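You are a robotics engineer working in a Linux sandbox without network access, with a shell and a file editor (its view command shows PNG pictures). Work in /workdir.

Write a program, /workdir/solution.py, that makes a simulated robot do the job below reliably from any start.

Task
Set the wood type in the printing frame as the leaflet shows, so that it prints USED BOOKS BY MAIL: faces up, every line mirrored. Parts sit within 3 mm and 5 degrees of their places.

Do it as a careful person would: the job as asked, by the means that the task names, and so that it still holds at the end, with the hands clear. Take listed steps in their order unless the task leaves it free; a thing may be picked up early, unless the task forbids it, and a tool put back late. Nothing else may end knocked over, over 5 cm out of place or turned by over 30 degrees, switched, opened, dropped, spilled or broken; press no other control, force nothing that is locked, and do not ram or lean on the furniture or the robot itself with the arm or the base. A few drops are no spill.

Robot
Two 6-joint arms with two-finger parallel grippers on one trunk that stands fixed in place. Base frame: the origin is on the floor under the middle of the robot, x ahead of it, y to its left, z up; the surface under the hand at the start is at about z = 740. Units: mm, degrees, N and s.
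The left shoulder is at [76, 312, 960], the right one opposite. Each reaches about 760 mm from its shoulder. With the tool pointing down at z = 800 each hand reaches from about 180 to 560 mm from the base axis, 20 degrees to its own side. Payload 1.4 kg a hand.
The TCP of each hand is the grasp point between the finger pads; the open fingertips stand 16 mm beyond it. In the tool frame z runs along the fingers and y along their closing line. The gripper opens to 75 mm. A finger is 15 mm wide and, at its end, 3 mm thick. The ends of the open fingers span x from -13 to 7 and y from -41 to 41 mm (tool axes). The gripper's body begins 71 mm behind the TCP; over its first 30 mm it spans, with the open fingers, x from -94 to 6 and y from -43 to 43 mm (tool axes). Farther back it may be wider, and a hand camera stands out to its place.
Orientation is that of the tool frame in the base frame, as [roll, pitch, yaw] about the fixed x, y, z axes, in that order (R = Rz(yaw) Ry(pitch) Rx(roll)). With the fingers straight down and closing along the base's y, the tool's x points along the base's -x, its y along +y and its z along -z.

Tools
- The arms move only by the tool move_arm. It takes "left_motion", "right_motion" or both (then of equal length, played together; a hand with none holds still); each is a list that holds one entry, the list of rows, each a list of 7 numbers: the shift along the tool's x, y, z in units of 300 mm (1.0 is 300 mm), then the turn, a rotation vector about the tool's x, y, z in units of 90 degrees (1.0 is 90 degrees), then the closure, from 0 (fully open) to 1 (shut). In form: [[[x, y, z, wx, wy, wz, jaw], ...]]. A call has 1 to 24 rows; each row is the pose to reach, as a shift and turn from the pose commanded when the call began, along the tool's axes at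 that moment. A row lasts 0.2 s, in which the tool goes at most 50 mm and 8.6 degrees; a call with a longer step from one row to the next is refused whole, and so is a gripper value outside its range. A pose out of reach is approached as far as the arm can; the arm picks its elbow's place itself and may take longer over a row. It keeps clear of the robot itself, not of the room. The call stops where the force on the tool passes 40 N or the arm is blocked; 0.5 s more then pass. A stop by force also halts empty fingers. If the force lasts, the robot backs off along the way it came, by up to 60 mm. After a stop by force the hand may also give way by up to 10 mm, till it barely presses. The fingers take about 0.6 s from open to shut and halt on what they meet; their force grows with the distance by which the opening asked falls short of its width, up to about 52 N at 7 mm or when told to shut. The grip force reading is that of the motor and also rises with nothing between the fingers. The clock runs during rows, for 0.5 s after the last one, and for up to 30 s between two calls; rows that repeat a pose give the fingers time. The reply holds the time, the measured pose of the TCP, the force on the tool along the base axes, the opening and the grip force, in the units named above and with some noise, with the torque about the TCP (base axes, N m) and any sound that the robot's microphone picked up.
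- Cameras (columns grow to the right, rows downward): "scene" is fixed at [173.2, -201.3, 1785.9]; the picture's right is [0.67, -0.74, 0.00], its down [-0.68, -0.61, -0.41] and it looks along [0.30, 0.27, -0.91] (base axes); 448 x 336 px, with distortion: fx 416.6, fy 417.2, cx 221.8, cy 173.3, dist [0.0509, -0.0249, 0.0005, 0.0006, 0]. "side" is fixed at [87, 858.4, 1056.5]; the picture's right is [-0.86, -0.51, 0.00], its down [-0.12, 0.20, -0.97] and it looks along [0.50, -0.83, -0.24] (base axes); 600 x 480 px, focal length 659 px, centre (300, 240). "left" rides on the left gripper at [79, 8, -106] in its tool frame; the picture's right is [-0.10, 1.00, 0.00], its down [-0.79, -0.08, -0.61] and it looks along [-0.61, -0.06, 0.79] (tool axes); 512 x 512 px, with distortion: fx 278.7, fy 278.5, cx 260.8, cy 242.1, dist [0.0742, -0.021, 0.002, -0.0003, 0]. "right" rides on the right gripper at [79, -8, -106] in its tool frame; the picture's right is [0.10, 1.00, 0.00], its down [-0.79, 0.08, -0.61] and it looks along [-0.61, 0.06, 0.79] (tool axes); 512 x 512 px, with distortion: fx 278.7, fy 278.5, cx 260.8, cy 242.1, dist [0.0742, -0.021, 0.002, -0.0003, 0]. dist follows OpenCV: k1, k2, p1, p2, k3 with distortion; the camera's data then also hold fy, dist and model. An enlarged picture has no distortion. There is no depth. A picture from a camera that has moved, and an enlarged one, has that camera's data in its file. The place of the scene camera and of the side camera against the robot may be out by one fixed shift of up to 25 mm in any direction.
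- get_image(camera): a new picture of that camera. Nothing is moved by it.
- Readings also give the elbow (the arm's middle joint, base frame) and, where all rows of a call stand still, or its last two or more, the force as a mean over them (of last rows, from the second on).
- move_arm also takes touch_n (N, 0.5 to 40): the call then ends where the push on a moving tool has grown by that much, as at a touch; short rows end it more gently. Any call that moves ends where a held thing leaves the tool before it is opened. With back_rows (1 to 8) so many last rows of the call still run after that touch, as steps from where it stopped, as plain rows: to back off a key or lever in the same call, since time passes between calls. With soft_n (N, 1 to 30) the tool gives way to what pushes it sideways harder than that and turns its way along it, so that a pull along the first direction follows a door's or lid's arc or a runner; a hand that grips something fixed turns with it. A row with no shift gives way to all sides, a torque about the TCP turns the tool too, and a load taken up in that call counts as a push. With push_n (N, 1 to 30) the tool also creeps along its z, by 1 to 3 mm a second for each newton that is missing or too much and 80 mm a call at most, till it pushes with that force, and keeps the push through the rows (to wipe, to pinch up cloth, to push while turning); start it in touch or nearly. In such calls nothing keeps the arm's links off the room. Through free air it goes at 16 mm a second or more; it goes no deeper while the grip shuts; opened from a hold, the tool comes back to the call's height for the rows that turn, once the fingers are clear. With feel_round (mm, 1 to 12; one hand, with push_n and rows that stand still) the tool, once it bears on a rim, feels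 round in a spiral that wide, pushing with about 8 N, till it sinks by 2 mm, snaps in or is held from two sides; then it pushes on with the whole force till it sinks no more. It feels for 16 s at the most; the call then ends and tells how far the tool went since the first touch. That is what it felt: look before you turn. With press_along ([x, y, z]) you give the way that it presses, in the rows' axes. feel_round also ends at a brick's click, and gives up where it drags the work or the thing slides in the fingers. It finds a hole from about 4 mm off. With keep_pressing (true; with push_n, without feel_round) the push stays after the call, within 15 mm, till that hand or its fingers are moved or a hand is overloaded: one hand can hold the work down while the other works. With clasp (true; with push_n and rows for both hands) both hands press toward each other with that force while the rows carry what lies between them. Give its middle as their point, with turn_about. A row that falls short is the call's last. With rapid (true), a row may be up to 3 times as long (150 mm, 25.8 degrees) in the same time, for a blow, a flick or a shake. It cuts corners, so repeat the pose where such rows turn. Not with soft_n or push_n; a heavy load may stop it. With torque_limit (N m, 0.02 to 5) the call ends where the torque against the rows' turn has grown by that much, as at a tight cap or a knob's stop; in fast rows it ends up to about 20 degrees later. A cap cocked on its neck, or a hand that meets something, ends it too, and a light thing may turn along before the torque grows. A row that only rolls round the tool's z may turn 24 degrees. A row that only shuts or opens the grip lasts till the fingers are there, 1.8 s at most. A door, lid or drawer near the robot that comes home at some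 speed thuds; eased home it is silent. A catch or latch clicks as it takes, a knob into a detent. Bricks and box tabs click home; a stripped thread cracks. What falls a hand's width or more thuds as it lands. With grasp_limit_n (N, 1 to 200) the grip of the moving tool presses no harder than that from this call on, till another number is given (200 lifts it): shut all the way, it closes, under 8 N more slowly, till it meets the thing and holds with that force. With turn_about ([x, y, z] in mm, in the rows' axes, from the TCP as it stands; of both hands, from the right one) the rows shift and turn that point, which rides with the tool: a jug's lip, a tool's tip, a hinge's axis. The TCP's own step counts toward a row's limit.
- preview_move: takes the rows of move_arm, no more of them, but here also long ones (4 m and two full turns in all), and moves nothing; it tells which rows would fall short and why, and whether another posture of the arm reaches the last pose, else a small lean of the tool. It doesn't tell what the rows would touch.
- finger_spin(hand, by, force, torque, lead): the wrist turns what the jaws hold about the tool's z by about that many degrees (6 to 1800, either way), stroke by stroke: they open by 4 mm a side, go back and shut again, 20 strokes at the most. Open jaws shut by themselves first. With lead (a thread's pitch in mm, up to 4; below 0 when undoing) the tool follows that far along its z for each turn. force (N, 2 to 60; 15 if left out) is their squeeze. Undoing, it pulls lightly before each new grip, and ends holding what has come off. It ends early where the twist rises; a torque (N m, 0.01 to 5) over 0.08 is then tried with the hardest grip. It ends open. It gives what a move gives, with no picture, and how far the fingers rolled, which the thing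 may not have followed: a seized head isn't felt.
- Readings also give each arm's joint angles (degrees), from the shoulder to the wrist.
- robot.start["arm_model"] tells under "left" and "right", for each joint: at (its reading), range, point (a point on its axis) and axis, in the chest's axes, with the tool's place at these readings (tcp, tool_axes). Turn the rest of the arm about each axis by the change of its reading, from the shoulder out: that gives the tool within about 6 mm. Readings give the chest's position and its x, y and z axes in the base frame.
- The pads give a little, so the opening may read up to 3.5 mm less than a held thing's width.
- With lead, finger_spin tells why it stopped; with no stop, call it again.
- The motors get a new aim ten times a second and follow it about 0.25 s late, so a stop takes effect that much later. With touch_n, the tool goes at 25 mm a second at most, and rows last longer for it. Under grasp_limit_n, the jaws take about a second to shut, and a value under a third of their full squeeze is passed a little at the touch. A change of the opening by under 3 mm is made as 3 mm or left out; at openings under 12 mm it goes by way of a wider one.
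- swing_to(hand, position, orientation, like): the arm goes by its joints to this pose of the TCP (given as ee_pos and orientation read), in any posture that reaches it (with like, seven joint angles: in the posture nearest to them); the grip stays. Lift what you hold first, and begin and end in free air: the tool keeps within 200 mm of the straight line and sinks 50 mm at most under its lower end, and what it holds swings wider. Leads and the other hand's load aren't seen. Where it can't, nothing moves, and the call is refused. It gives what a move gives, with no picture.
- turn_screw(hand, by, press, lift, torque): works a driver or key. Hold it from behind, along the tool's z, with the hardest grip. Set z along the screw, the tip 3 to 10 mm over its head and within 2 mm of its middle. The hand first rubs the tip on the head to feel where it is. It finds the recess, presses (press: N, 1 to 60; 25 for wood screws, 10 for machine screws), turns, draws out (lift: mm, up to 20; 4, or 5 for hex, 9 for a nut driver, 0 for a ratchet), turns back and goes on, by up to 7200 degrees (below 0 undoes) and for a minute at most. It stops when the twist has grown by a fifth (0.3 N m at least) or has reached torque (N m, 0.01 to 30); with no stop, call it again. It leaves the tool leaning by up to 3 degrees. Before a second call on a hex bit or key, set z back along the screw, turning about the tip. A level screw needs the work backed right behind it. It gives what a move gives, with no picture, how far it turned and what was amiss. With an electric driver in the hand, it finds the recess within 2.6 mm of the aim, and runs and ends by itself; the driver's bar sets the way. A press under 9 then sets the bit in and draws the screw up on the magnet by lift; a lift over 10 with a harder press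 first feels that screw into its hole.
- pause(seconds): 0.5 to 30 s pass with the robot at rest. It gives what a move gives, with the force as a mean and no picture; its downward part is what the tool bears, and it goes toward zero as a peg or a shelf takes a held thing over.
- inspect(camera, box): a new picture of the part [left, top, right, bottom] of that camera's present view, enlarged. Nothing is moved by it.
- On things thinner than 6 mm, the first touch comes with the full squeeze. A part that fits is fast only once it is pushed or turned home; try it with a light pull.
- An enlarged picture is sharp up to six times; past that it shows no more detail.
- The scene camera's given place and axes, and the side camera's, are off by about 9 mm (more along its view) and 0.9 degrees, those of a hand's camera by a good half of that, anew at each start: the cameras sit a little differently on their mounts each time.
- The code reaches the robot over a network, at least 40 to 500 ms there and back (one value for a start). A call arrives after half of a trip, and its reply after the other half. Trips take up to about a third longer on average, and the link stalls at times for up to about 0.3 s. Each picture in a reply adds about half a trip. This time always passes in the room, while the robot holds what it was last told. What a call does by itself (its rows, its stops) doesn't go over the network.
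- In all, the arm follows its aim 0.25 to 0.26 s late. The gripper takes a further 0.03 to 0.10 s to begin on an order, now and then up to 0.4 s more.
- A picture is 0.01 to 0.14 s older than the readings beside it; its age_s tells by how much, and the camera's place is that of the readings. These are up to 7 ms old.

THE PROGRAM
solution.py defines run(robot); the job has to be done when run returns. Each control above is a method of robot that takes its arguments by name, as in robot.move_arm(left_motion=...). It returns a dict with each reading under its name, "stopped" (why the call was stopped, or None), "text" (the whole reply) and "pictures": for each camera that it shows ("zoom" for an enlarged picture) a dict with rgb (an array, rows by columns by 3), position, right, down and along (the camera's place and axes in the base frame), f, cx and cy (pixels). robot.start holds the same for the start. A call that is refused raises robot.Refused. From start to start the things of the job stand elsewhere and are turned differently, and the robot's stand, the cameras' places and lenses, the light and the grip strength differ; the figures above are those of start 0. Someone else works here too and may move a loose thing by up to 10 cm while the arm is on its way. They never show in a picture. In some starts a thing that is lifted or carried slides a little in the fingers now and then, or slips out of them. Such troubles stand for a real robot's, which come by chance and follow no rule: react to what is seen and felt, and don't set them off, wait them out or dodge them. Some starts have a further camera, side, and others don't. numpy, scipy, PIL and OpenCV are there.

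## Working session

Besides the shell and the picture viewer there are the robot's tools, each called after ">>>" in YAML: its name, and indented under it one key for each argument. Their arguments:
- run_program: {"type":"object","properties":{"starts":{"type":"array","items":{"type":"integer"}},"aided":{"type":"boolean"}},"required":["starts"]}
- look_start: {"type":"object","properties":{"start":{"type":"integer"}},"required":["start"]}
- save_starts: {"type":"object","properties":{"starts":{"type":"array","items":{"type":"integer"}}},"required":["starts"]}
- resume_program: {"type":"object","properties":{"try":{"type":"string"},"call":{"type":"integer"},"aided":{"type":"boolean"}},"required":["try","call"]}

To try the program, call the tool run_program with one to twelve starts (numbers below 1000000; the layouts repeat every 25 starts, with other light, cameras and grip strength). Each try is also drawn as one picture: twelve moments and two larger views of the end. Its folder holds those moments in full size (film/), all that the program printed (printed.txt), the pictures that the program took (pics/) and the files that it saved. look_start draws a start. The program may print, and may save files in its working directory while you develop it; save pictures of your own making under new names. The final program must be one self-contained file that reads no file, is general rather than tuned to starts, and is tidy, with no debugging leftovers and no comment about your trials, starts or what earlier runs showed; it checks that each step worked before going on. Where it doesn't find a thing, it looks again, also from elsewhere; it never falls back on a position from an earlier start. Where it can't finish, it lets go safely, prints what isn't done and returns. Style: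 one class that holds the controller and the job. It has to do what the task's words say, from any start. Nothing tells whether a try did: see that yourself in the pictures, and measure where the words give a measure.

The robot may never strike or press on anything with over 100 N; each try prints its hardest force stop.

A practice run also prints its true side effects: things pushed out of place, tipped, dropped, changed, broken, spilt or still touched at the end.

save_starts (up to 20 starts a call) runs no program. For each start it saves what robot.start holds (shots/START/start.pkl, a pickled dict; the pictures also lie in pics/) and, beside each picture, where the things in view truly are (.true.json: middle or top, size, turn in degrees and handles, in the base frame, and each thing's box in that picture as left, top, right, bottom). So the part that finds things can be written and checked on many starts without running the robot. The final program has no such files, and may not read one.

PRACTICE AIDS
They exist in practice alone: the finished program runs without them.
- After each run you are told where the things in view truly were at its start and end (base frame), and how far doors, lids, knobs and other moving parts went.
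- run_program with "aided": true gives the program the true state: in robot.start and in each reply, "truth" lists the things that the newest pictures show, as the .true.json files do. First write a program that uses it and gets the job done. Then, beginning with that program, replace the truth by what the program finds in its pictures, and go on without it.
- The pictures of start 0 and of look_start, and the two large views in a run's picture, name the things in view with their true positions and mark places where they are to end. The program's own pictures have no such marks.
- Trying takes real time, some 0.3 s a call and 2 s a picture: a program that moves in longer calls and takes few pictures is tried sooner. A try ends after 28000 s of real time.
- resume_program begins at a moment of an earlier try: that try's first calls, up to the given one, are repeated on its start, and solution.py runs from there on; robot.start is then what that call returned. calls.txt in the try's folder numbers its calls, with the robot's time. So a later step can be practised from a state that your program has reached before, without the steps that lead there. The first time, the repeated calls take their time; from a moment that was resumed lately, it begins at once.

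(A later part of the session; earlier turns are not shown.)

```bash
cd /workdir; cat > dev/base.py <<'E'
import numpy as np, cv2, pickle
from scipy.spatial.transform import Rotation as Rot

def pose(R=None, p=(0, 0, 0)):
    T = np.eye(4)
    if R is not None:
        T[:3, :3] = R
    T[:3, 3] = p
    return T
def rotv(v):
    return cv2.Rodrigues(np.asarray(v, float).reshape(3))[0]
def vrot(R):
    return Rot.from_matrix(R[:3, :3]).as_rotvec()
def rz(d): return rotv([0, 0, np.radians(d)])
def ry(d): return rotv([0, np.radians(d), 0])
def rx(d): return rotv([np.radians(d), 0, 0])
inv = np.linalg.inv
DOWN = np.diag([-1., 1., -1.])
def tool(p, yaw=0, tilt=0):
    """yaw 0: tool x toward -x; tilt>0 leans the fingers toward -tool x (away from camera)"""
    return pose(rz(yaw) @ DOWN @ ry(-tilt), p)

class Kin:
    def __init__(s, m, chest=(0, 0, 960)):
        k = [0, 1, 3, 4, 5, 6]
        s.at = np.radians(np.array(m['at'])[k]); s.rng = np.radians(np.array(m['range'])[k])
        s.pt = np.array(m['point'])[k] + chest
        a = np.array(m['axis'])[k]; s.ax = a / np.linalg.norm(a, axis=1)[:, None]
        s.T0 = pose(Rot.from_matrix(np.array(m['tool_axes']).T).as_matrix(), np.array(m['tcp']) + chest)
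    def fk(s, q, jac=False):
        T = np.eye(4); A = []; P = []
        for i in range(6):
            A.append(T[:3, :3] @ s.ax[i]); P.append(T[:3, :3] @ s.pt[i] + T[:3, 3])
            R = rotv(s.ax[i] * (q[i] - s.at[i]))
            T = T @ pose(R, s.pt[i] - R @ s.pt[i])
        T = T @ s.T0
        if not jac: return T
        A = np.array(A); P = np.array(P)
        return T, np.vstack([np.cross(A, T[:3, 3] - P).T, A.T]), A, P
    def ik(s, G, q0=None):
        q = s.at.copy() if q0 is None else np.array(q0)
        for it in range(60):
            T, J, _, _ = s.fk(q, True)
            e = np.r_[G[:3, 3] - T[:3, 3], 200 * vrot(G[:3, :3] @ T[:3, :3].T)]
            if np.linalg.norm(e) < 0.05: return q
            J = J * np.array([1, 1, 1, 200, 200, 200])[:, None]
            d = np.linalg.solve(J.T @ J + 25 * np.eye(6), J.T @ e)
            d *= min(1, 0.4 / np.abs(d).max())
            q = q + d
            q[:5] = np.clip(q[:5], s.rng[:5, 0], s.rng[:5, 1])
            q[5] = (q[5] + np.pi) % (2 * np.pi) - np.pi
        return None
E
python3 - <<'E'
import sys; sys.path.insert(0,'/workdir/dev')
from base import *
np.set_printoptions(precision=1,suppress=True,linewidth=200)
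s=pickle.load(open('/workdir/shots/0/start.pkl','rb'))
K=Kin(s['arm_model']['left'])
print(K.fk(np.radians([0.0, 47.9, 66.4, 65.6, 90.0, -0.1])))
print(K.fk(np.radians([25.1, 41.1, 85.8, 33.3, 88.2, -4.3])))
for z in (772,830):
  print('z',z)
  for y in range(450,-200,-50):
    line=f'{y:5d} '
    for x in range(200,650,40):
        ok=''
        for yaw in (-90,0,90,180):
            q=K.ik(tool([x,y,z],yaw))
            ok+= ('#' if q is not None and abs(q[5])<np.radians(116) else '.')
        line+=ok+' '
    print(line)
  print('      '+' '.join(f'{x:4d}' for x in range(200,650,40)))
for tilt in (0,10,15,20,25,30):
    for p in ([635,248,772],[635,442,772],[635,138,772],[635,442,830]):
        q=K.ik(tool(p,0,tilt)); print(tilt,p,None if q is None else np.degrees(q))
E
```

```text
[[ -1.    0.    0.  480.2]
 [  0.    1.   -0.  300.1]
 [ -0.   -0.   -1.  850.5]
 [  0.    0.    0.    1. ]]
[[ -0.8   0.5   0.3 480.8]
 [  0.5   0.9  -0.2 100.8]
 [ -0.3  -0.   -0.9 818.8]
 [  0.    0.    0.    1. ]]
z 772
  450 .##. .##. ###. ###. ###. ###. ###. ###. ###. #... .... .... 
  400 ###. ###. ###. ###. ###. ###. ###. ###. ###. #.#. .... .... 
  350 ###. ###. ###. ###. ###. ###. ###. ###. ###. #.#. .... .... 
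  300 ###. ###. ###. ###. ###. ###. ###. ###. ###. #.#. .... .... 
  250 ###. ###. ###. ###. ###. ###. ###. ###. ###. #.#. .... .... 
  200 ###. ###. ###. ###. ###. ###. ###. ###. ###. #.#. .... .... 
  150 ##.. ##.. ###. ###. ###. ###. ###. ###. ###. ..#. .... .... 
  100 ##.# ##.. ##.. ##.. ##.. ###. ###. ###. #.#. ..#. .... .... 
   50 ##.# ##.. ##.. ##.. ##.. ##.. ##.. ##.. ..#. .... .... .... 
    0 ##.# ##.# ##.. ##.. ##.. ##.. ##.. .... .... .... .... .... 
  -50 ##.# ##.# ##.. ##.. ##.. ##.. .... .... .... .... .... .... 
 -100 ##.# ##.# ##.# ##.. .#.. .... .... .... .... .... .... .... 
 -150 ##.# ##.# .#.# ...# .... .... .... .... .... .... .... .... 
       200  240  280  320  360  400  440  480  520  560  600  640
z 830
  450 .##. .##. ###. ###. ###. ###. ###. ###. #.#. #... .... .... 
  400 ###. ###. ###. ###. ###. ###. ###. ###. ###. #.#. .... .... 
  350 ###. ###. ###. ###. ###. ###. ###. ###. ###. #.#. .... .... 
  300 ###. ###. ###. ###. ###. ###. ###. ###. ###. #.#. .... .... 
  250 ###. ###. ###. ###. ###. ###. ###. ###. ###. #.#. .... .... 
  200 ###. ###. ###. ###. ###. ###. ###. ###. ###. #.#. .... .... 
  150 ##.. ##.. ###. ###. ###. ###. ###. ###. #.#. ..#. .... .... 
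  100 ##.# ##.. ##.. ##.. ##.. ###. ###. ###. #.#. ..#. .... .... 
   50 ##.# ##.. ##.. ##.. ##.. ##.. ##.. #... ..#. .... .... .... 
    0 ##.# ##.# ##.. ##.. ##.. ##.. ##.. .... .... .... .... .... 
  -50 ##.# ##.# ##.. ##.. ##.. ##.. .... .... .... .... .... .... 
 -100 ##.# ##.# ##.# ##.. .... .... .... .... .... .... .... .... 
 -150 ##.# .#.# .#.# ...# .... .... .... .... .... .... .... .... 
       200  240  280  320  360  400  440  480  520  560  600  640
0 [635, 248, 772] None
0 [635, 442, 772] None
0 [635, 138, 772] None
0 [635, 442, 830] None
10 [635, 248, 772] None
10 [635, 442, 772] None
10 [635, 138, 772] None
10 [635, 442, 830] None
15 [635, 248, 772] None
15 [635, 442, 772] None
15 [635, 138, 772] None
15 [635, 442, 830] None
20 [635, 248, 772] None
20 [635, 442, 772] None
20 [635, 138, 772] None
20 [635, 442, 830] None
25 [635, 248, 772] [ 5.5 69.6 44.1 41.4 92.3  4.9]
25 [635, 442, 772] [-14.6  80.2  22.7  52.8  83.9 -13.3]
25 [635, 138, 772] None
25 [635, 442, 830] None
30 [635, 248, 772] [ 5.6 63.1 58.4 28.6 92.8  4.9]
30 [635, 442, 772] [-15.   68.7  47.2  34.9  82.6 -13.1]
30 [635, 138, 772] [17.  71.1 42.4 37.6 98.4 14.8]
30 [635, 442, 830] [-15.   65.6  40.   45.2  82.6 -13.1]
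```

```bash
cd /workdir; cat > dev/ex.py <<'E'
class Ex:
    def __init__(s, robot):
        s.r = robot; s.last = robot.start; s.log = []
        s.kin = {h: Kin(robot.start['arm_model'][h]) for h in ('left', 'right')}
        s.jaw = {'left': 0., 'right': 0.}
        s.truth = robot.start.get('truth')
    def T(s, h):
        return pose(Rot.from_euler('xyz', s.last[h + '_orientation'], degrees=True).as_matrix(), s.last[h + '_ee_pos'])
    def rows(s, h, G, step=30, ang=7, jaw=None, hold=0):
        D = inv(s.T(h)) @ G
        v = np.degrees(vrot(D)); t = D[:3, 3]
        n = int(max(1, np.ceil(np.linalg.norm(t) / step), np.ceil(np.linalg.norm(v) / ang)))
        if jaw is not None: s.jaw[h] = jaw
        rows = [[*(t * k / n / 300), *(v * k / n / 90), s.jaw[h]] for k in range(1, n + 1)]
        return [[float(x) for x in r] for r in rows + rows[-1:] * hold]
    def go(s, h, G, step=30, ang=7, jaw=None, hold=0, **k):
        while True:
            rows = s.rows(h, G, step, ang, jaw, hold)
            s.last = s.r.move_arm(**{h + '_motion': [rows[:24]]}, **k)
            if len(rows) <= 24 or s.last['stopped']: break
        s.rep(h, G)
    def rep(s, h, G):
        T = s.T(h)
        print('go', h, G[:3, 3].round(1), 'err', (T[:3, 3] - G[:3, 3]).round(1), np.degrees(vrot(T @ inv(G))).round(1), 'F', s.last[h + '_wrist_force'], 'w', s.last[h + '_width'], s.last[h + '_gripper_force'], s.last['stopped'], 't', s.last['clock'])
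    def swing(s, h, G):
        try:
            s.last = s.r.swing_to(hand=h, position=[float(x) for x in G[:3, 3]], orientation=[float(x) for x in Rot.from_matrix(G[:3, :3]).as_euler('xyz', degrees=True)])
        except s.r.Refused as e:
            print('swing refused', G[:3, 3], e); return False
        s.rep(h, G); return True
    def grip(s, h, w, **k):
        s.jaw[h] = 1 - w / 75
        s.last = s.r.move_arm(**{h + '_motion': [[[0, 0, 0, 0, 0, 0, s.jaw[h]]]]}, **k)
        print('grip', h, w, s.last[h + '_width'], s.last[h + '_gripper_force'])
    def pic(s, cam, box=None, tag=''):
        r = s.r.get_image(camera=cam) if box is None else s.r.inspect(camera=cam, box=[int(b) for b in box])
        p = dict(r['pictures'][cam if box is None else 'zoom'])
        if 'truth' in r: s.truth = r['truth']
        s.log.append(dict(cam=cam, box=box, tag=tag, pic=p, read={k: v for k, v in s.last.items() if k not in ('pictures', 'text')}, truth=r.get('truth')))
        return p
    def save(s):
        pickle.dump(dict(start=s.r.start, log=s.log), open('log.pkl', 'wb'))
def camproj(p, X):
    d = np.asarray(X, float) - p['position']
    return np.array([p['cx'] + p['f'] * (d @ p['right']) / (d @ p['along']), p['cy'] + p['f'] * (d @ p['down']) / (d @ p['along'])])
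E
cat > dev/e1.py <<'E'
def run(robot):
    e = Ex(robot)
    side = robot.start['pictures']['side']; sc = robot.start['pictures']['scene']
    # finger shape seen by the side camera
    for yaw, w in ((30, 75), (120, 75), (120, 36)):
        e.swing('left', tool([400, 300, 860], yaw - 90 if yaw > 100 else yaw - 90))
        e.grip('left', w)
        u = camproj(side, [400, 300, 890])
        e.pic('side', [u[0] - 100, u[1] - 80, u[0] + 100, u[1] + 80], 'fing')
        u = camproj(side, [400, 300, 860])
        e.pic('side', [u[0] - 60, u[1] - 48, u[0] + 60, u[1] + 48], 'fing')
    e.pic('side'); e.pic('scene')
    e.grip('left', 45)
    # near wall of the frame: x = 530-90
    e.swing('left', tool([440, 50, 850], -90))
    e.pic('left'); e.pic('left', [170, 110, 370, 310])
    e.go('left', tool([440, 50, 800], -90))
    e.pic('left'); e.pic('left', [170, 110, 370, 310])
    e.go('left', tool([440, 22, 800], -90))
    e.pic('left'); e.pic('left', [170, 110, 370, 310]); e.pic('scene')
    e.go('left', tool([440, 22, 766], -90), step=5, touch_n=6)
    e.pic('left'); e.pic('left', [170, 110, 370, 310])
    e.grip('left', 0, grasp_limit_n=20)
    e.pic('left'); e.pic('left', [170, 110, 370, 310])
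    e.go('left', tool([400, 22, 766], -90), step=5, touch_n=15)
    e.pic('left'); e.pic('scene')
    e.go('left', tool([240, 22, 766], -90), step=10)
    e.pic('left'); e.pic('scene')
    e.grip('left', 45)
    e.go('left', tool([240, 22, 850], -90), step=20)
    e.pic('left'); e.pic('scene'); e.pic('side')
    e.save()
E
cat dev/base.py dev/ex.py dev/e1.py > solution.py
```

```text
(no output)
```

>>> run_program:
  starts: [0]
  aided: true

```text
start 0: the program ran to its end; ended at 28 s after 42 calls; force stops 0; side effects: none; picture: runs/005_start0/film.png
truly, at the start (base frame, mm): printing frame middle [530.0, 22.0, 749.0], turned 3.0 degrees; star block middle [635.0, 320.0, 756.0], turned -89.0 degrees; letter u block middle [555.0, 320.0, 756.0], turned -91.0 degrees; letter s block middle [475.0, 248.0, 756.0], turned -90.0 degrees; letter e block middle [555.0, 392.0, 756.0], turned -88.0 degrees; letter d block middle [475.0, -260.0, 756.0], turned -89.0 degrees; star block middle [635.0, -188.0, 756.0], turned -89.0 degrees; large letter b block middle [475.0, 392.0, 756.0], turned -87.0 degrees; large letter o block middle [555.0, -188.0, 756.0], turned -94.0 degrees; large letter o block middle [555.0, 248.0, 756.0], turned -95.0 degrees; large letter k block middle [475.0, -332.0, 756.0], turned -86.0 degrees; large letter s block middle [635.0, 392.0, 756.0], turned -89.0 degrees; letter b block middle [475.0, 320.0, 756.0], turned -87.0 degrees; letter y block middle [475.0, -188.0, 756.0], turned -92.0 degrees; blank block middle [528.0, -275.0, 754.0], turned 12.0 degrees; letter m block middle [635.0, 248.0, 756.0], turned -93.0 degrees
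truly, at the end (base frame, mm): printing frame middle [527.0, 21.0, 749.0], turned 3.0 degrees; star block middle [635.0, 320.0, 756.0], turned -89.0 degrees; letter u block middle [555.0, 320.0, 756.0], turned -91.0 degrees; letter s block middle [475.0, 248.0, 756.0], turned -90.0 degrees; letter e block middle [555.0, 392.0, 756.0], turned -88.0 degrees; letter d block middle [475.0, -260.0, 756.0], turned -89.0 degrees; star block middle [635.0, -188.0, 756.0], turned -89.0 degrees; large letter b block middle [475.0, 392.0, 756.0], turned -87.0 degrees; large letter o block middle [555.0, -188.0, 756.0], turned -94.0 degrees; large letter o block middle [555.0, 248.0, 756.0], turned -95.0 degrees; large letter k block middle [475.0, -332.0, 756.0], turned -86.0 degrees; large letter s block middle [635.0, 392.0, 756.0], turned -89.0 degrees; letter b block middle [475.0, 320.0, 756.0], turned -87.0 degrees; letter y block middle [475.0, -188.0, 756.0], turned -92.0 degrees; blank block middle [528.0, -275.0, 754.0], turned 12.0 degrees; letter m block middle [635.0, 248.0, 756.0], turned -93.0 degrees
go left [400. 300. 860.] err [1.4 0.  0.7] [-0.  -0.4  0.2] F [0.5, -0.2, 0.0] w 75.0 0.0 None t 1.3
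grip left 75 75.0 0.0
go left [400. 300. 860.] err [0.  0.1 0.2] [-0.  -0.1 -0.3] F [-1.5, 0.1, 0.2] w 75.0 0.1 None t 4.1
grip left 75 75.0 0.1
go left [400. 300. 860.] err [-0.5  0.2 -0.2] [ 0.  -0.1 -0.1] F [-0.3, -0.1, 0.2] w 75.0 0.0 None t 6.2
grip left 36 36.1 0.0
grip left 45 45.1 0.0
go left [440.  50. 850.] err [0.7 0.1 0.3] [-0.3 -0.3  0.2] F [-0.6, 0.4, -0.3] w 45.1 0.1 None t 10.8
go left [440.  50. 800.] err [-1.3  0.7  0.8] [ 0.1  0.2 -0.3] F [0.3, 0.4, 0.6] w 45.1 0.1 None t 12.2
go left [440.  22. 800.] err [ 0.4 -0.7 -1.7] [-0.   0.2 -0. ] F [-3.2, 2.1, -0.6] w 45.1 0.2 None t 13.5
go left [440.  22. 766.] err [-0.7  0.1  1.4] [ 0.3 -0.  -0. ] F [0.5, 0.1, 0.1] w 45.1 0.1 None t 16.1
grip left 0 15.7 20.2
go left [400.  22. 766.] err [29.2 -1.2  0.1] [ 0.  -7.1  0.2] F [8.7, 0.7, 0.0] w 16.2 23.1 None t 21.5
go left [240.  22. 766.] err [130.9   0.7   3.2] [-0.1  0.  -1.3] F [0.6, -1.1, -0.3] w 0.0 0.1 stopped in row 4 (left hand): the held thing left the tool; the commanded pose is now the measured one t 23.3
grip left 45 44.8 0.1
go left [240.  22. 850.] err [ 0.3 -0.1 -1. ] [-0.1  0.2 -0.1] F [0.0, -1.0, 0.1] w 44.8 0.1 None t 27.2
```

```bash
cd /workdir; d=$(ls -d runs/* | tail -1); ls $d; cat $d/printed.txt; cat > dev/sheet.py <<'E'
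import sys,cv2,numpy as np,pickle
def sheet(ims,cols,out,size=None):
    H=max(i.shape[0] for i in ims); W=max(i.shape[1] for i in ims)
    if size: W,H=size
    rows=(len(ims)+cols-1)//cols
    S=np.zeros((rows*H,cols*W,3),np.uint8)
    for k,i in enumerate(ims):
        if i.ndim==2: i=np.dstack([i]*3)
        if size:
            f=min(W/i.shape[1],H/i.shape[0]); i=cv2.resize(i,None,fx=f,fy=f,interpolation=cv2.INTER_AREA if f<1 else cv2.INTER_LINEAR)[:H,:W]
        S[k//cols*H:k//cols*H+i.shape[0],k%cols*W:k%cols*W+i.shape[1]]=i
    cv2.imwrite(out,S[...,::-1])
if __name__=='__main__':
    L=pickle.load(open(sys.argv[1]+'/log.pkl','rb'))['log']
    idx=eval(sys.argv[2]); cols=int(sys.argv[3])
    sheet([L[i]['pic']['rgb'] for i in idx],cols,'/workdir/tmp/a.png',eval(sys.argv[4]) if len(sys.argv)>4 else None)
E
python3 dev/sheet.py $d "range(6)" 2
```

```text
calls.txt
film
film.png
log.pkl
pics
printed.txt
solution.py
go left [400. 300. 860.] err [1.4 0.  0.7] [-0.  -0.4  0.2] F [0.5, -0.2, 0.0] w 75.0 0.0 None t 1.3
grip left 75 75.0 0.0
go left [400. 300. 860.] err [0.  0.1 0.2] [-0.  -0.1 -0.3] F [-1.5, 0.1, 0.2] w 75.0 0.1 None t 4.1
grip left 75 75.0 0.1
go left [400. 300. 860.] err [-0.5  0.2 -0.2] [ 0.  -0.1 -0.1] F [-0.3, -0.1, 0.2] w 75.0 0.0 None t 6.2
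grip left 36 36.1 0.0
grip left 45 45.1 0.0
go left [440.  50. 850.] err [0.7 0.1 0.3] [-0.3 -0.3  0.2] F [-0.6, 0.4, -0.3] w 45.1 0.1 None t 10.8
go left [440.  50. 800.] err [-1.3  0.7  0.8] [ 0.1  0.2 -0.3] F [0.3, 0.4, 0.6] w 45.1 0.1 None t 12.2
go left [440.  22. 800.] err [ 0.4 -0.7 -1.7] [-0.   0.2 -0. ] F [-3.2, 2.1, -0.6] w 45.1 0.2 None t 13.5
go left [440.  22. 766.] err [-0.7  0.1  1.4] [ 0.3 -0.  -0. ] F [0.5, 0.1, 0.1] w 45.1 0.1 None t 16.1
grip left 0 15.7 20.2
go left [400.  22. 766.] err [29.2 -1.2  0.1] [ 0.  -7.1  0.2] F [8.7, 0.7, 0.0] w 16.2 23.1 None t 21.5
go left [240.  22. 766.] err [130.9   0.7   3.2] [-0.1  0.  -1.3] F [0.6, -1.1, -0.3] w 0.0 0.1 stopped in row 4 (left hand): the held thing left the tool; the commanded pose is now the measured one t 23.3
grip left 45 44.8 0.1
go left [240.  22. 850.] err [ 0.3 -0.1 -1. ] [-0.1  0.2 -0.1] F [0.0, -1.0, 0.1] w 44.8 0.1 None t 27.2
```

View /workdir/tmp/a.png

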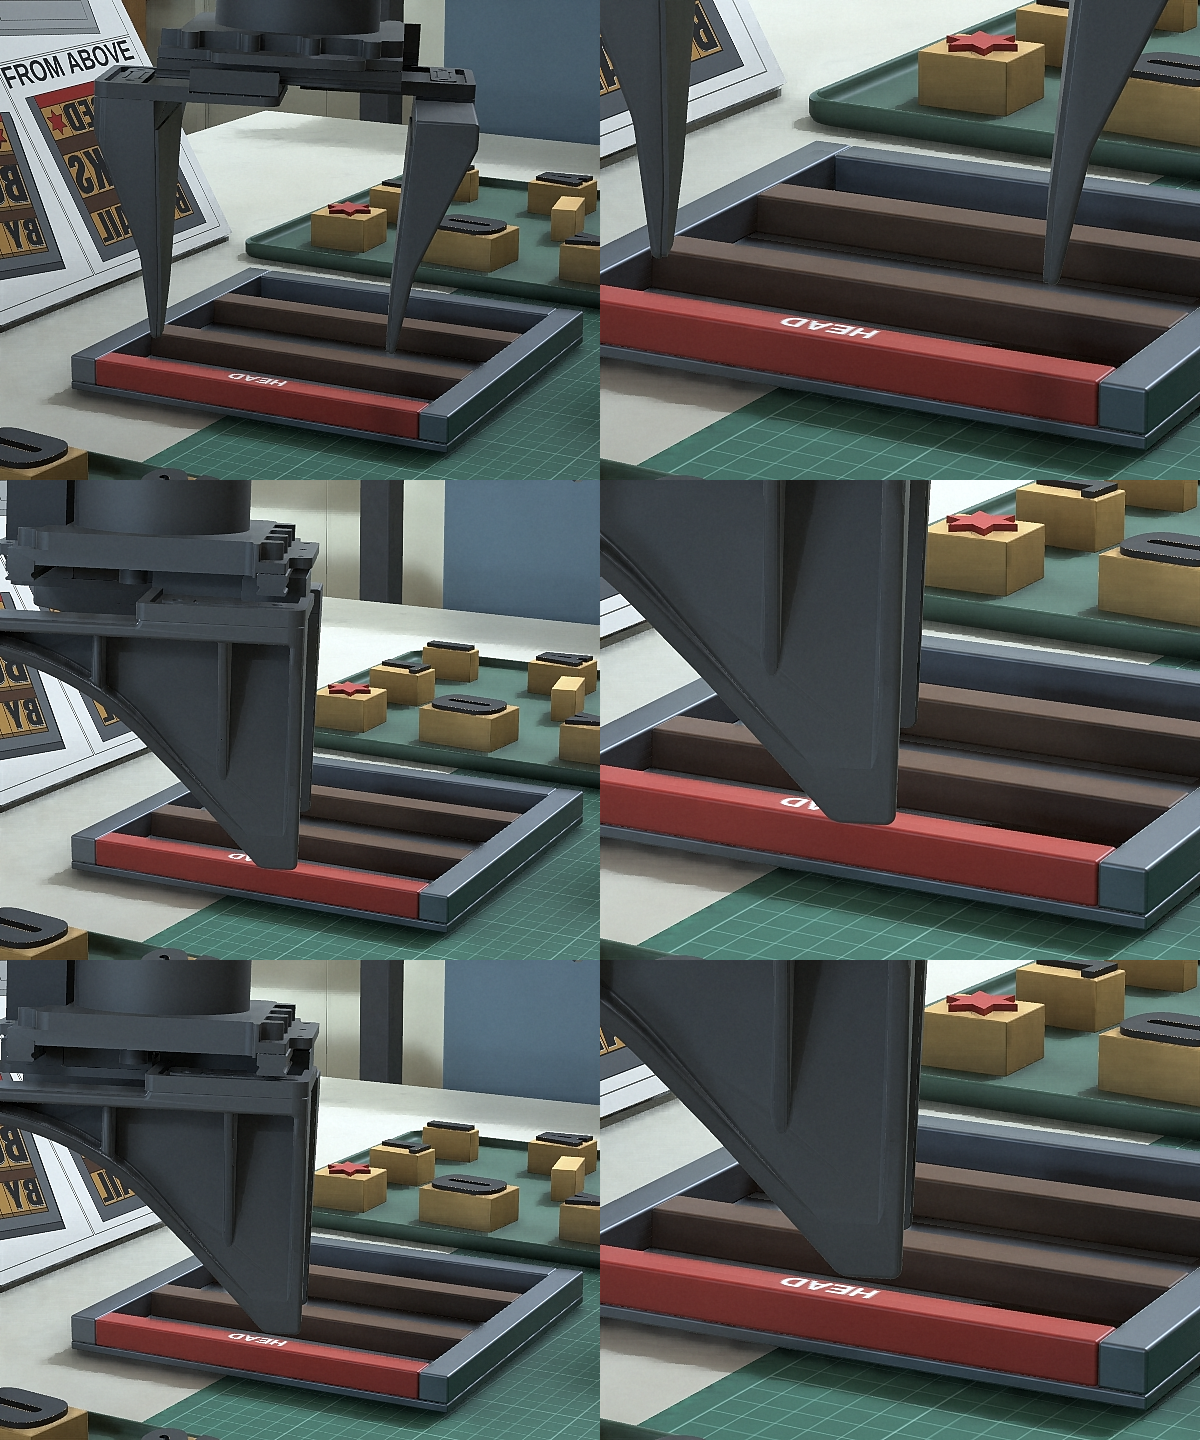

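```bash
cd /workdir; d=$(ls -d runs/* | tail -1); python3 dev/sheet.py $d "[8,9,12,13,15,16,17,18,19,20,21,23]" 3 "(512,512)"
```

```text
(no output)
```

View /workdir/tmp/a.png

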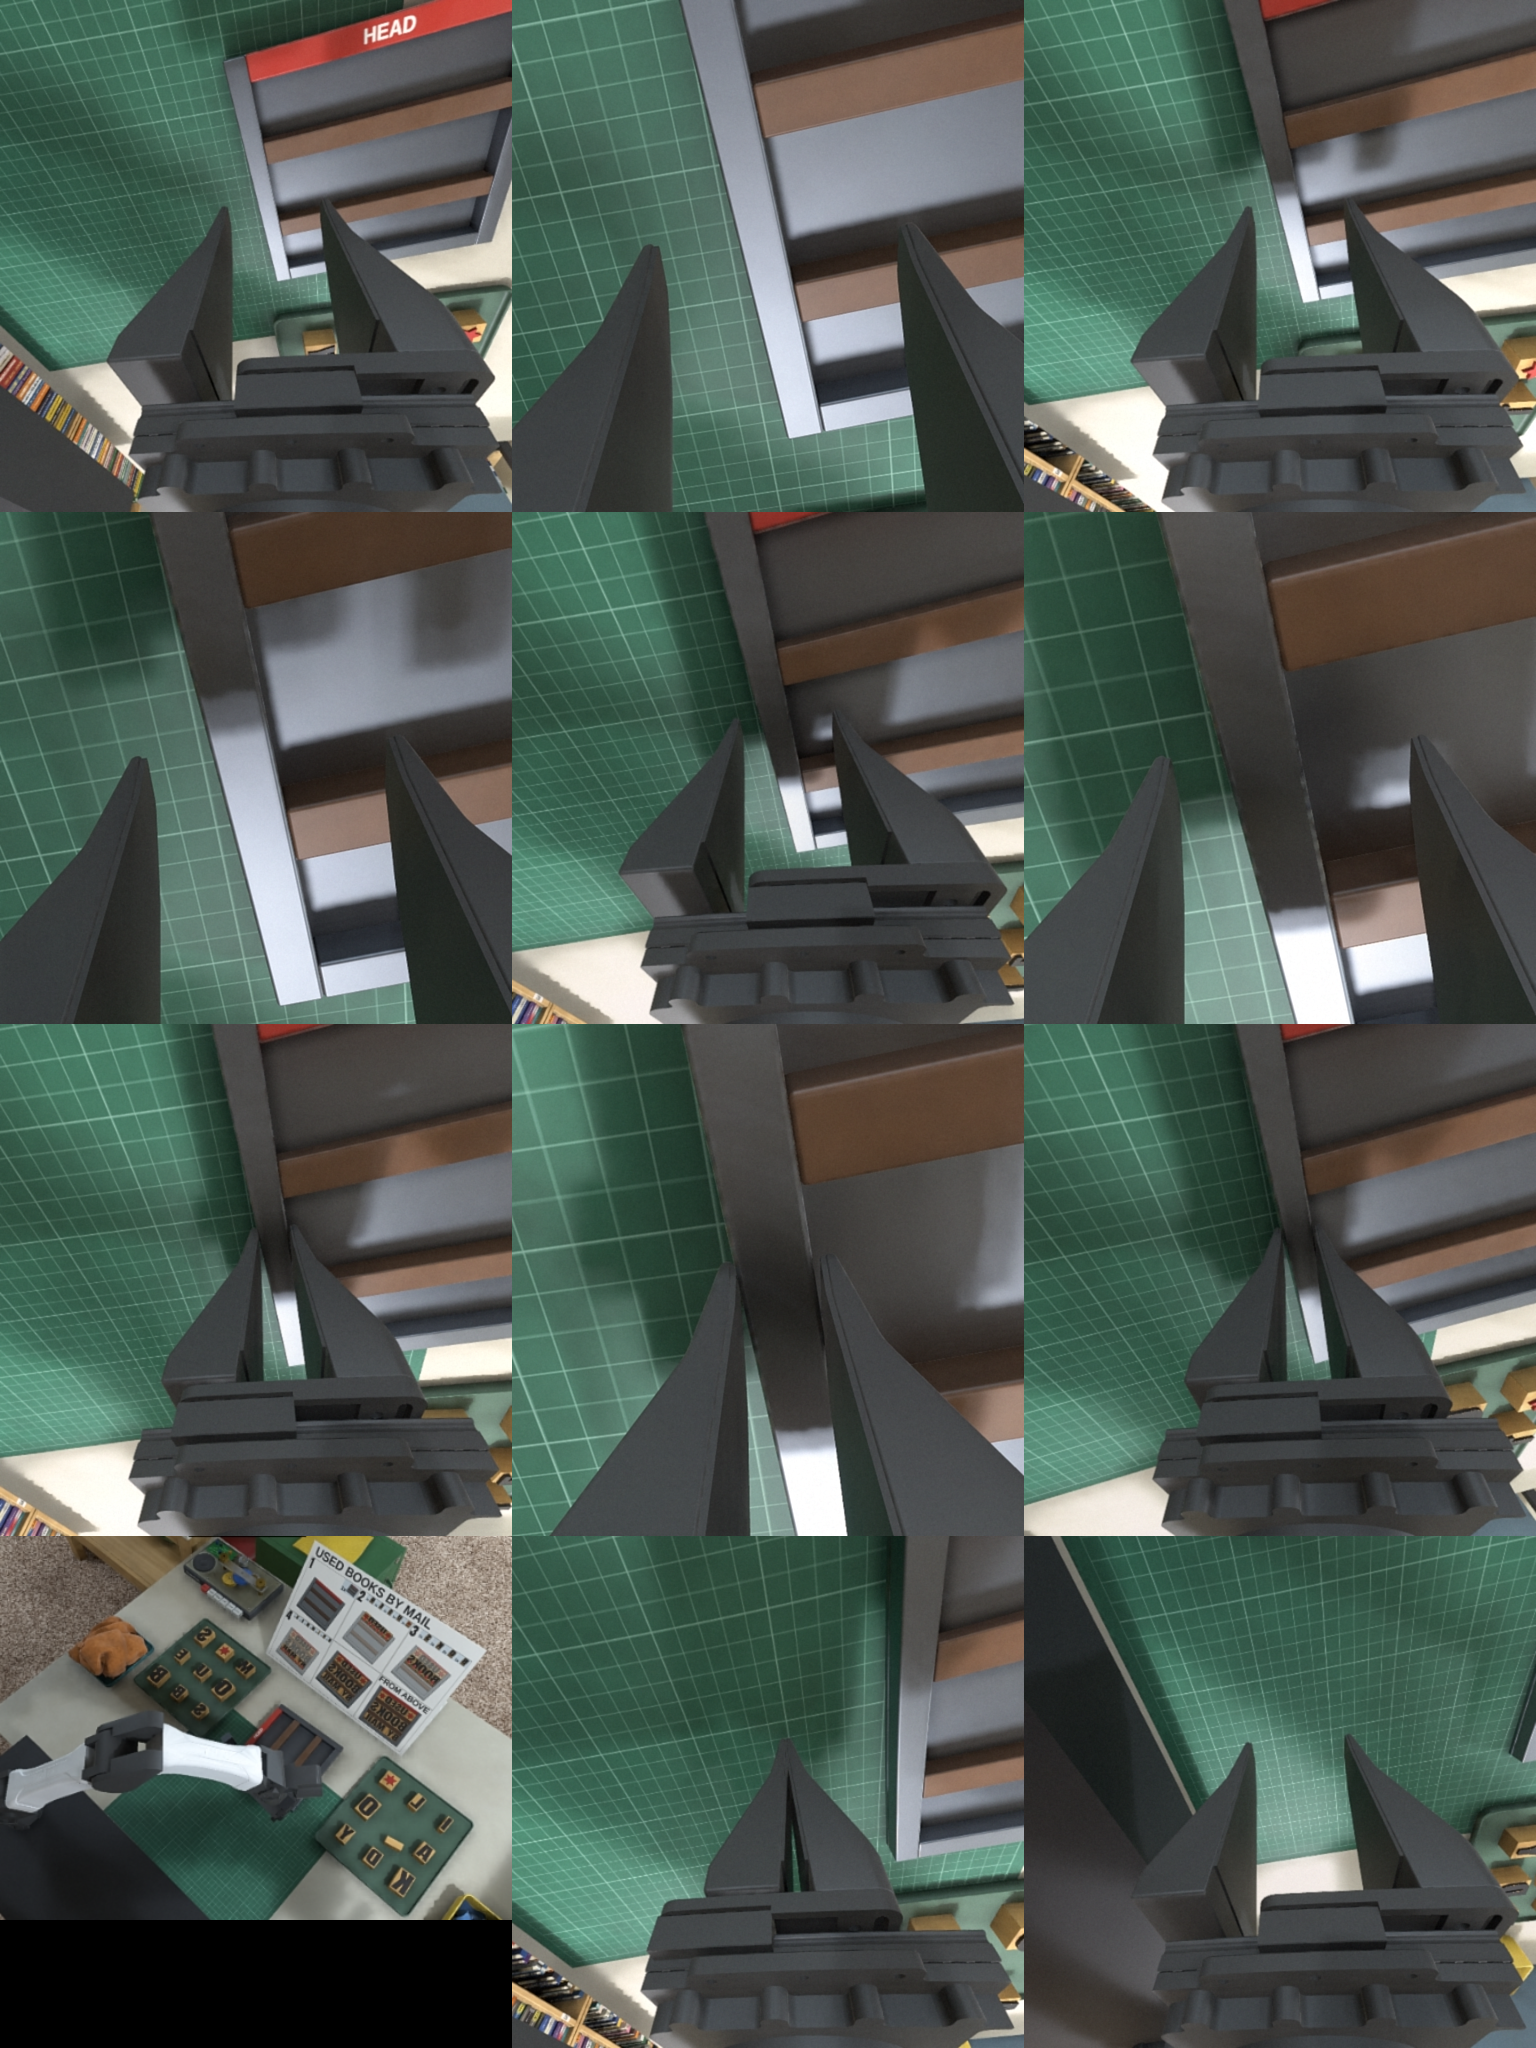

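```bash
cd /workdir; cat > dev/e2.py <<'E'
def run(robot):
    e = Ex(robot); h='left'
    e.grip('left', 45)
    e.swing('left', tool([440, 22, 850], -90))
    e.go('left', tool([440, 22, 790], -90))
    e.go('left', tool([440, 22, 755], -90), step=5, touch_n=5)
    z = e.T(h)[2,3]+1.5
    e.go('left', tool([440, 22, z], -90), step=5)
    e.grip('left', 0, grasp_limit_n=200)
    e.pic('left'); e.pic('side')
    C = e.T(h)
    for k in range(26):
        T = e.T(h)
        G = tool([max(T[0,3]-8,290), 22, z], -90)
        N = pose(rotv(vrot(G@inv(T)))@C[:3,:3], C[:3,3]+G[:3,3]-T[:3,3])
        D = inv(C)@N
        rows=[[*(D[:3,3]*f/300), *(np.degrees(vrot(D))*f/90), 1.] for f in (.5,1)]
        e.last = robot.move_arm(left_motion=[[[float(x) for x in r] for r in rows]])
        C = N
        e.rep(h,G); print('   lead', (C[:3,3]-e.T(h)[:3,3]).round(1), np.degrees(vrot(C@inv(e.T(h)))).round(1), e.last['left_wrist_torque'], e.last['left_joint angles'])
        if e.last['stopped']: break
    e.pic('left'); e.pic('side'); e.pic('scene')
    D = inv(C)@e.T(h)
    rows=[[*(D[:3,3]*f/300), *(np.degrees(vrot(D))*f/90), 1.] for f in np.linspace(0,1,7)[1:]]
    e.last = robot.move_arm(left_motion=[[[float(x) for x in r] for r in rows]])
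    e.grip('left', 45)
    T=e.T(h)
    e.go('left', tool([T[0,3], 22, 850], -90), step=20)
    e.swing('left', tool([260, 450, 950], 0))
    e.pic('scene'); e.pic('side')
    e.save()
E
cat dev/base.py dev/ex.py dev/e2.py > solution.py
```

```text
(no output)
```

>>> run_program:
  starts: [0]
  aided: true

```text
start 0: the program ran to its end; ended at 44 s after 43 calls; force stops 0; side effects: none; picture: runs/006_start0/film.png
truly, at the start (base frame, mm): printing frame middle [530.0, 22.0, 749.0], turned 3.0 degrees; star block middle [635.0, 320.0, 756.0], turned -89.0 degrees; letter u block middle [555.0, 320.0, 756.0], turned -91.0 degrees; letter s block middle [475.0, 248.0, 756.0], turned -90.0 degrees; letter e block middle [555.0, 392.0, 756.0], turned -88.0 degrees; letter d block middle [475.0, -260.0, 756.0], turned -89.0 degrees; star block middle [635.0, -188.0, 756.0], turned -89.0 degrees; large letter b block middle [475.0, 392.0, 756.0], turned -87.0 degrees; large letter o block middle [555.0, -188.0, 756.0], turned -94.0 degrees; large letter o block middle [555.0, 248.0, 756.0], turned -95.0 degrees; large letter k block middle [475.0, -332.0, 756.0], turned -86.0 degrees; large letter s block middle [635.0, 392.0, 756.0], turned -89.0 degrees; letter b block middle [475.0, 320.0, 756.0], turned -87.0 degrees; letter y block middle [475.0, -188.0, 756.0], turned -92.0 degrees; blank block middle [528.0, -275.0, 754.0], turned 12.0 degrees; letter m block middle [635.0, 248.0, 756.0], turned -93.0 degrees
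truly, at the end (base frame, mm): printing frame middle [394.0, 15.0, 749.0], turned -4.0 degrees; star block middle [635.0, 320.0, 756.0], turned -89.0 degrees; letter u block middle [555.0, 320.0, 756.0], turned -91.0 degrees; letter s block middle [475.0, 248.0, 756.0], turned -90.0 degrees; letter e block middle [555.0, 392.0, 756.0], turned -88.0 degrees; letter d block middle [475.0, -260.0, 756.0], turned -89.0 degrees; star block middle [635.0, -188.0, 756.0], turned -89.0 degrees; large letter b block middle [475.0, 392.0, 756.0], turned -87.0 degrees; large letter o block middle [555.0, -188.0, 756.0], turned -94.0 degrees; large letter o block middle [555.0, 248.0, 756.0], turned -95.0 degrees; large letter k block middle [475.0, -332.0, 756.0], turned -86.0 degrees; large letter s block middle [635.0, 392.0, 756.0], turned -89.0 degrees; letter b block middle [475.0, 320.0, 756.0], turned -87.0 degrees; letter y block middle [475.0, -188.0, 756.0], turned -92.0 degrees; blank block middle [528.0, -275.0, 754.0], turned 12.0 degrees; letter m block middle [635.0, 248.0, 756.0], turned -93.0 degrees
ead [-70.4   0.1   4.1] [ 1.3 16.1  8.5] [-0.06, 0.21, -0.05] [45.3, 52.4, 0.0, 80.0, 46.9, 89.5, -44.6]
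go left [370.1  22.  760.6] err [-1.1 -1.8 -0.8] [-0.4 -0.1  0.2] F [17.1, -0.3, 3.2] w 14.6 52.4 None t 27.2
   lead [-69.3   1.9   4.9] [ 1.7 16.1  8.5] [0.12, 0.23, -0.08] [46.3, 51.5, 0.0, 81.6, 46.5, 89.8, -43.6]
go left [361.   22.  760.6] err [-1.5 -2.  -0.4] [-0.5  0.5  0.3] F [15.5, -0.5, 3.1] w 14.6 52.0 None t 28.2
   lead [-67.8   3.9   5.3] [ 2.3 15.6  8.2] [0.15, 0.3, -0.21] [47.0, 50.4, 0.0, 83.6, 45.9, 89.3, -42.8]
go left [351.5  22.  760.6] err [-1.  -1.4 -0.5] [-0.4  0.3  0.2] F [16.0, -1.3, 6.7] w 14.6 52.2 None t 29.3
   lead [-66.8   5.3   5.8] [ 2.7 15.3  8.1] [-0.04, 0.26, 0.1] [47.9, 49.1, 0.0, 86.2, 44.6, 89.5, -42.0]
go left [342.5  22.  760.6] err [ 0.2 -0.5 -0.8] [-0.5  0.2  0.1] F [17.5, -1.2, 5.9] w 14.6 52.0 None t 30.3
   lead [-67.    5.8   6.6] [ 3.2 15.   8. ] [-0.04, 0.13, 0.03] [48.6, 47.8, 0.0, 88.7, 43.2, 89.5, -41.3]
go left [334.7  22.  760.6] err [-0.4 -0.8 -0.2] [-0.2 -0.   0.1] F [15.7, 0.2, 4.2] w 14.6 52.3 None t 31.4
   lead [-66.6   6.6   6.8] [ 3.4 15.   8.1] [-0.24, 0.29, 0.13] [49.6, 46.9, 0.0, 90.4, 42.5, 89.9, -40.3]
go left [326.3  22.  760.6] err [-2.5  0.4 -0.2] [-0.1  0.4  0.2] F [17.1, -1.9, 3.5] w 14.6 51.9 None t 32.4
   lead [-64.1   6.2   7. ] [ 3.5 14.5  7.9] [-0.07, 0.2, 0.08] [50.5, 45.8, 0.0, 92.5, 41.9, 89.6, -39.3]
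go left [315.8  22.  760.6] err [-1.5  0.8  0.2] [0.1 0.4 0.2] F [16.9, -2.0, 4.0] w 14.6 52.4 None t 33.5
   lead [-62.6   5.4   6.8] [ 3.4 14.1  7.7] [0.19, 0.49, 0.04] [51.5, 44.8, 0.0, 94.4, 41.2, 89.7, -38.3]
go left [306.3  22.  760.6] err [-0.7  1.  -0.2] [0.6 0.  0.1] F [16.5, -0.6, 5.9] w 14.6 52.0 None t 34.5
   lead [-61.9   4.4   7. ] [ 2.8 14.1  7.7] [-0.02, 0.18, 0.11] [52.7, 44.0, 0.0, 96.2, 40.3, 90.4, -37.2]
go left [297.6  22.  760.6] err [-0.2  1.4  0.4] [-0.1  0.  -0.1] F [16.4, -0.4, 5.8] w 14.6 52.2 None t 35.6
   lead [-61.7   3.    6.6] [ 2.9 14.2  7.6] [-0.14, 0.23, 0.26] [53.5, 42.5, 0.0, 98.8, 38.6, 90.0, -36.6]
go left [290.   22.  760.6] err [0.  0.6 0.5] [-0. -0. -0.] F [16.2, -1.9, 1.1] w 14.6 52.2 None t 36.6
   lead [-61.7   2.4   6.1] [ 2.9 14.2  7.7] [0.21, 0.48, -0.04] [54.4, 41.8, 0.0, 99.9, 38.2, 90.1, -35.6]
grip left 45 44.8 0.0
go left [296.5  22.  850. ] err [-0.7  1.4 -1.5] [ 1.   0.2 -0.4] F [-0.2, 0.6, -0.7] w 44.8 0.1 None t 41.8
go left [260. 450. 950.] err [0.5 1.9 0. ] [ 0.5  0.1 -0.2] F [1.2, 0.8, 1.2] w 44.8 0.0 None t 43.6
```

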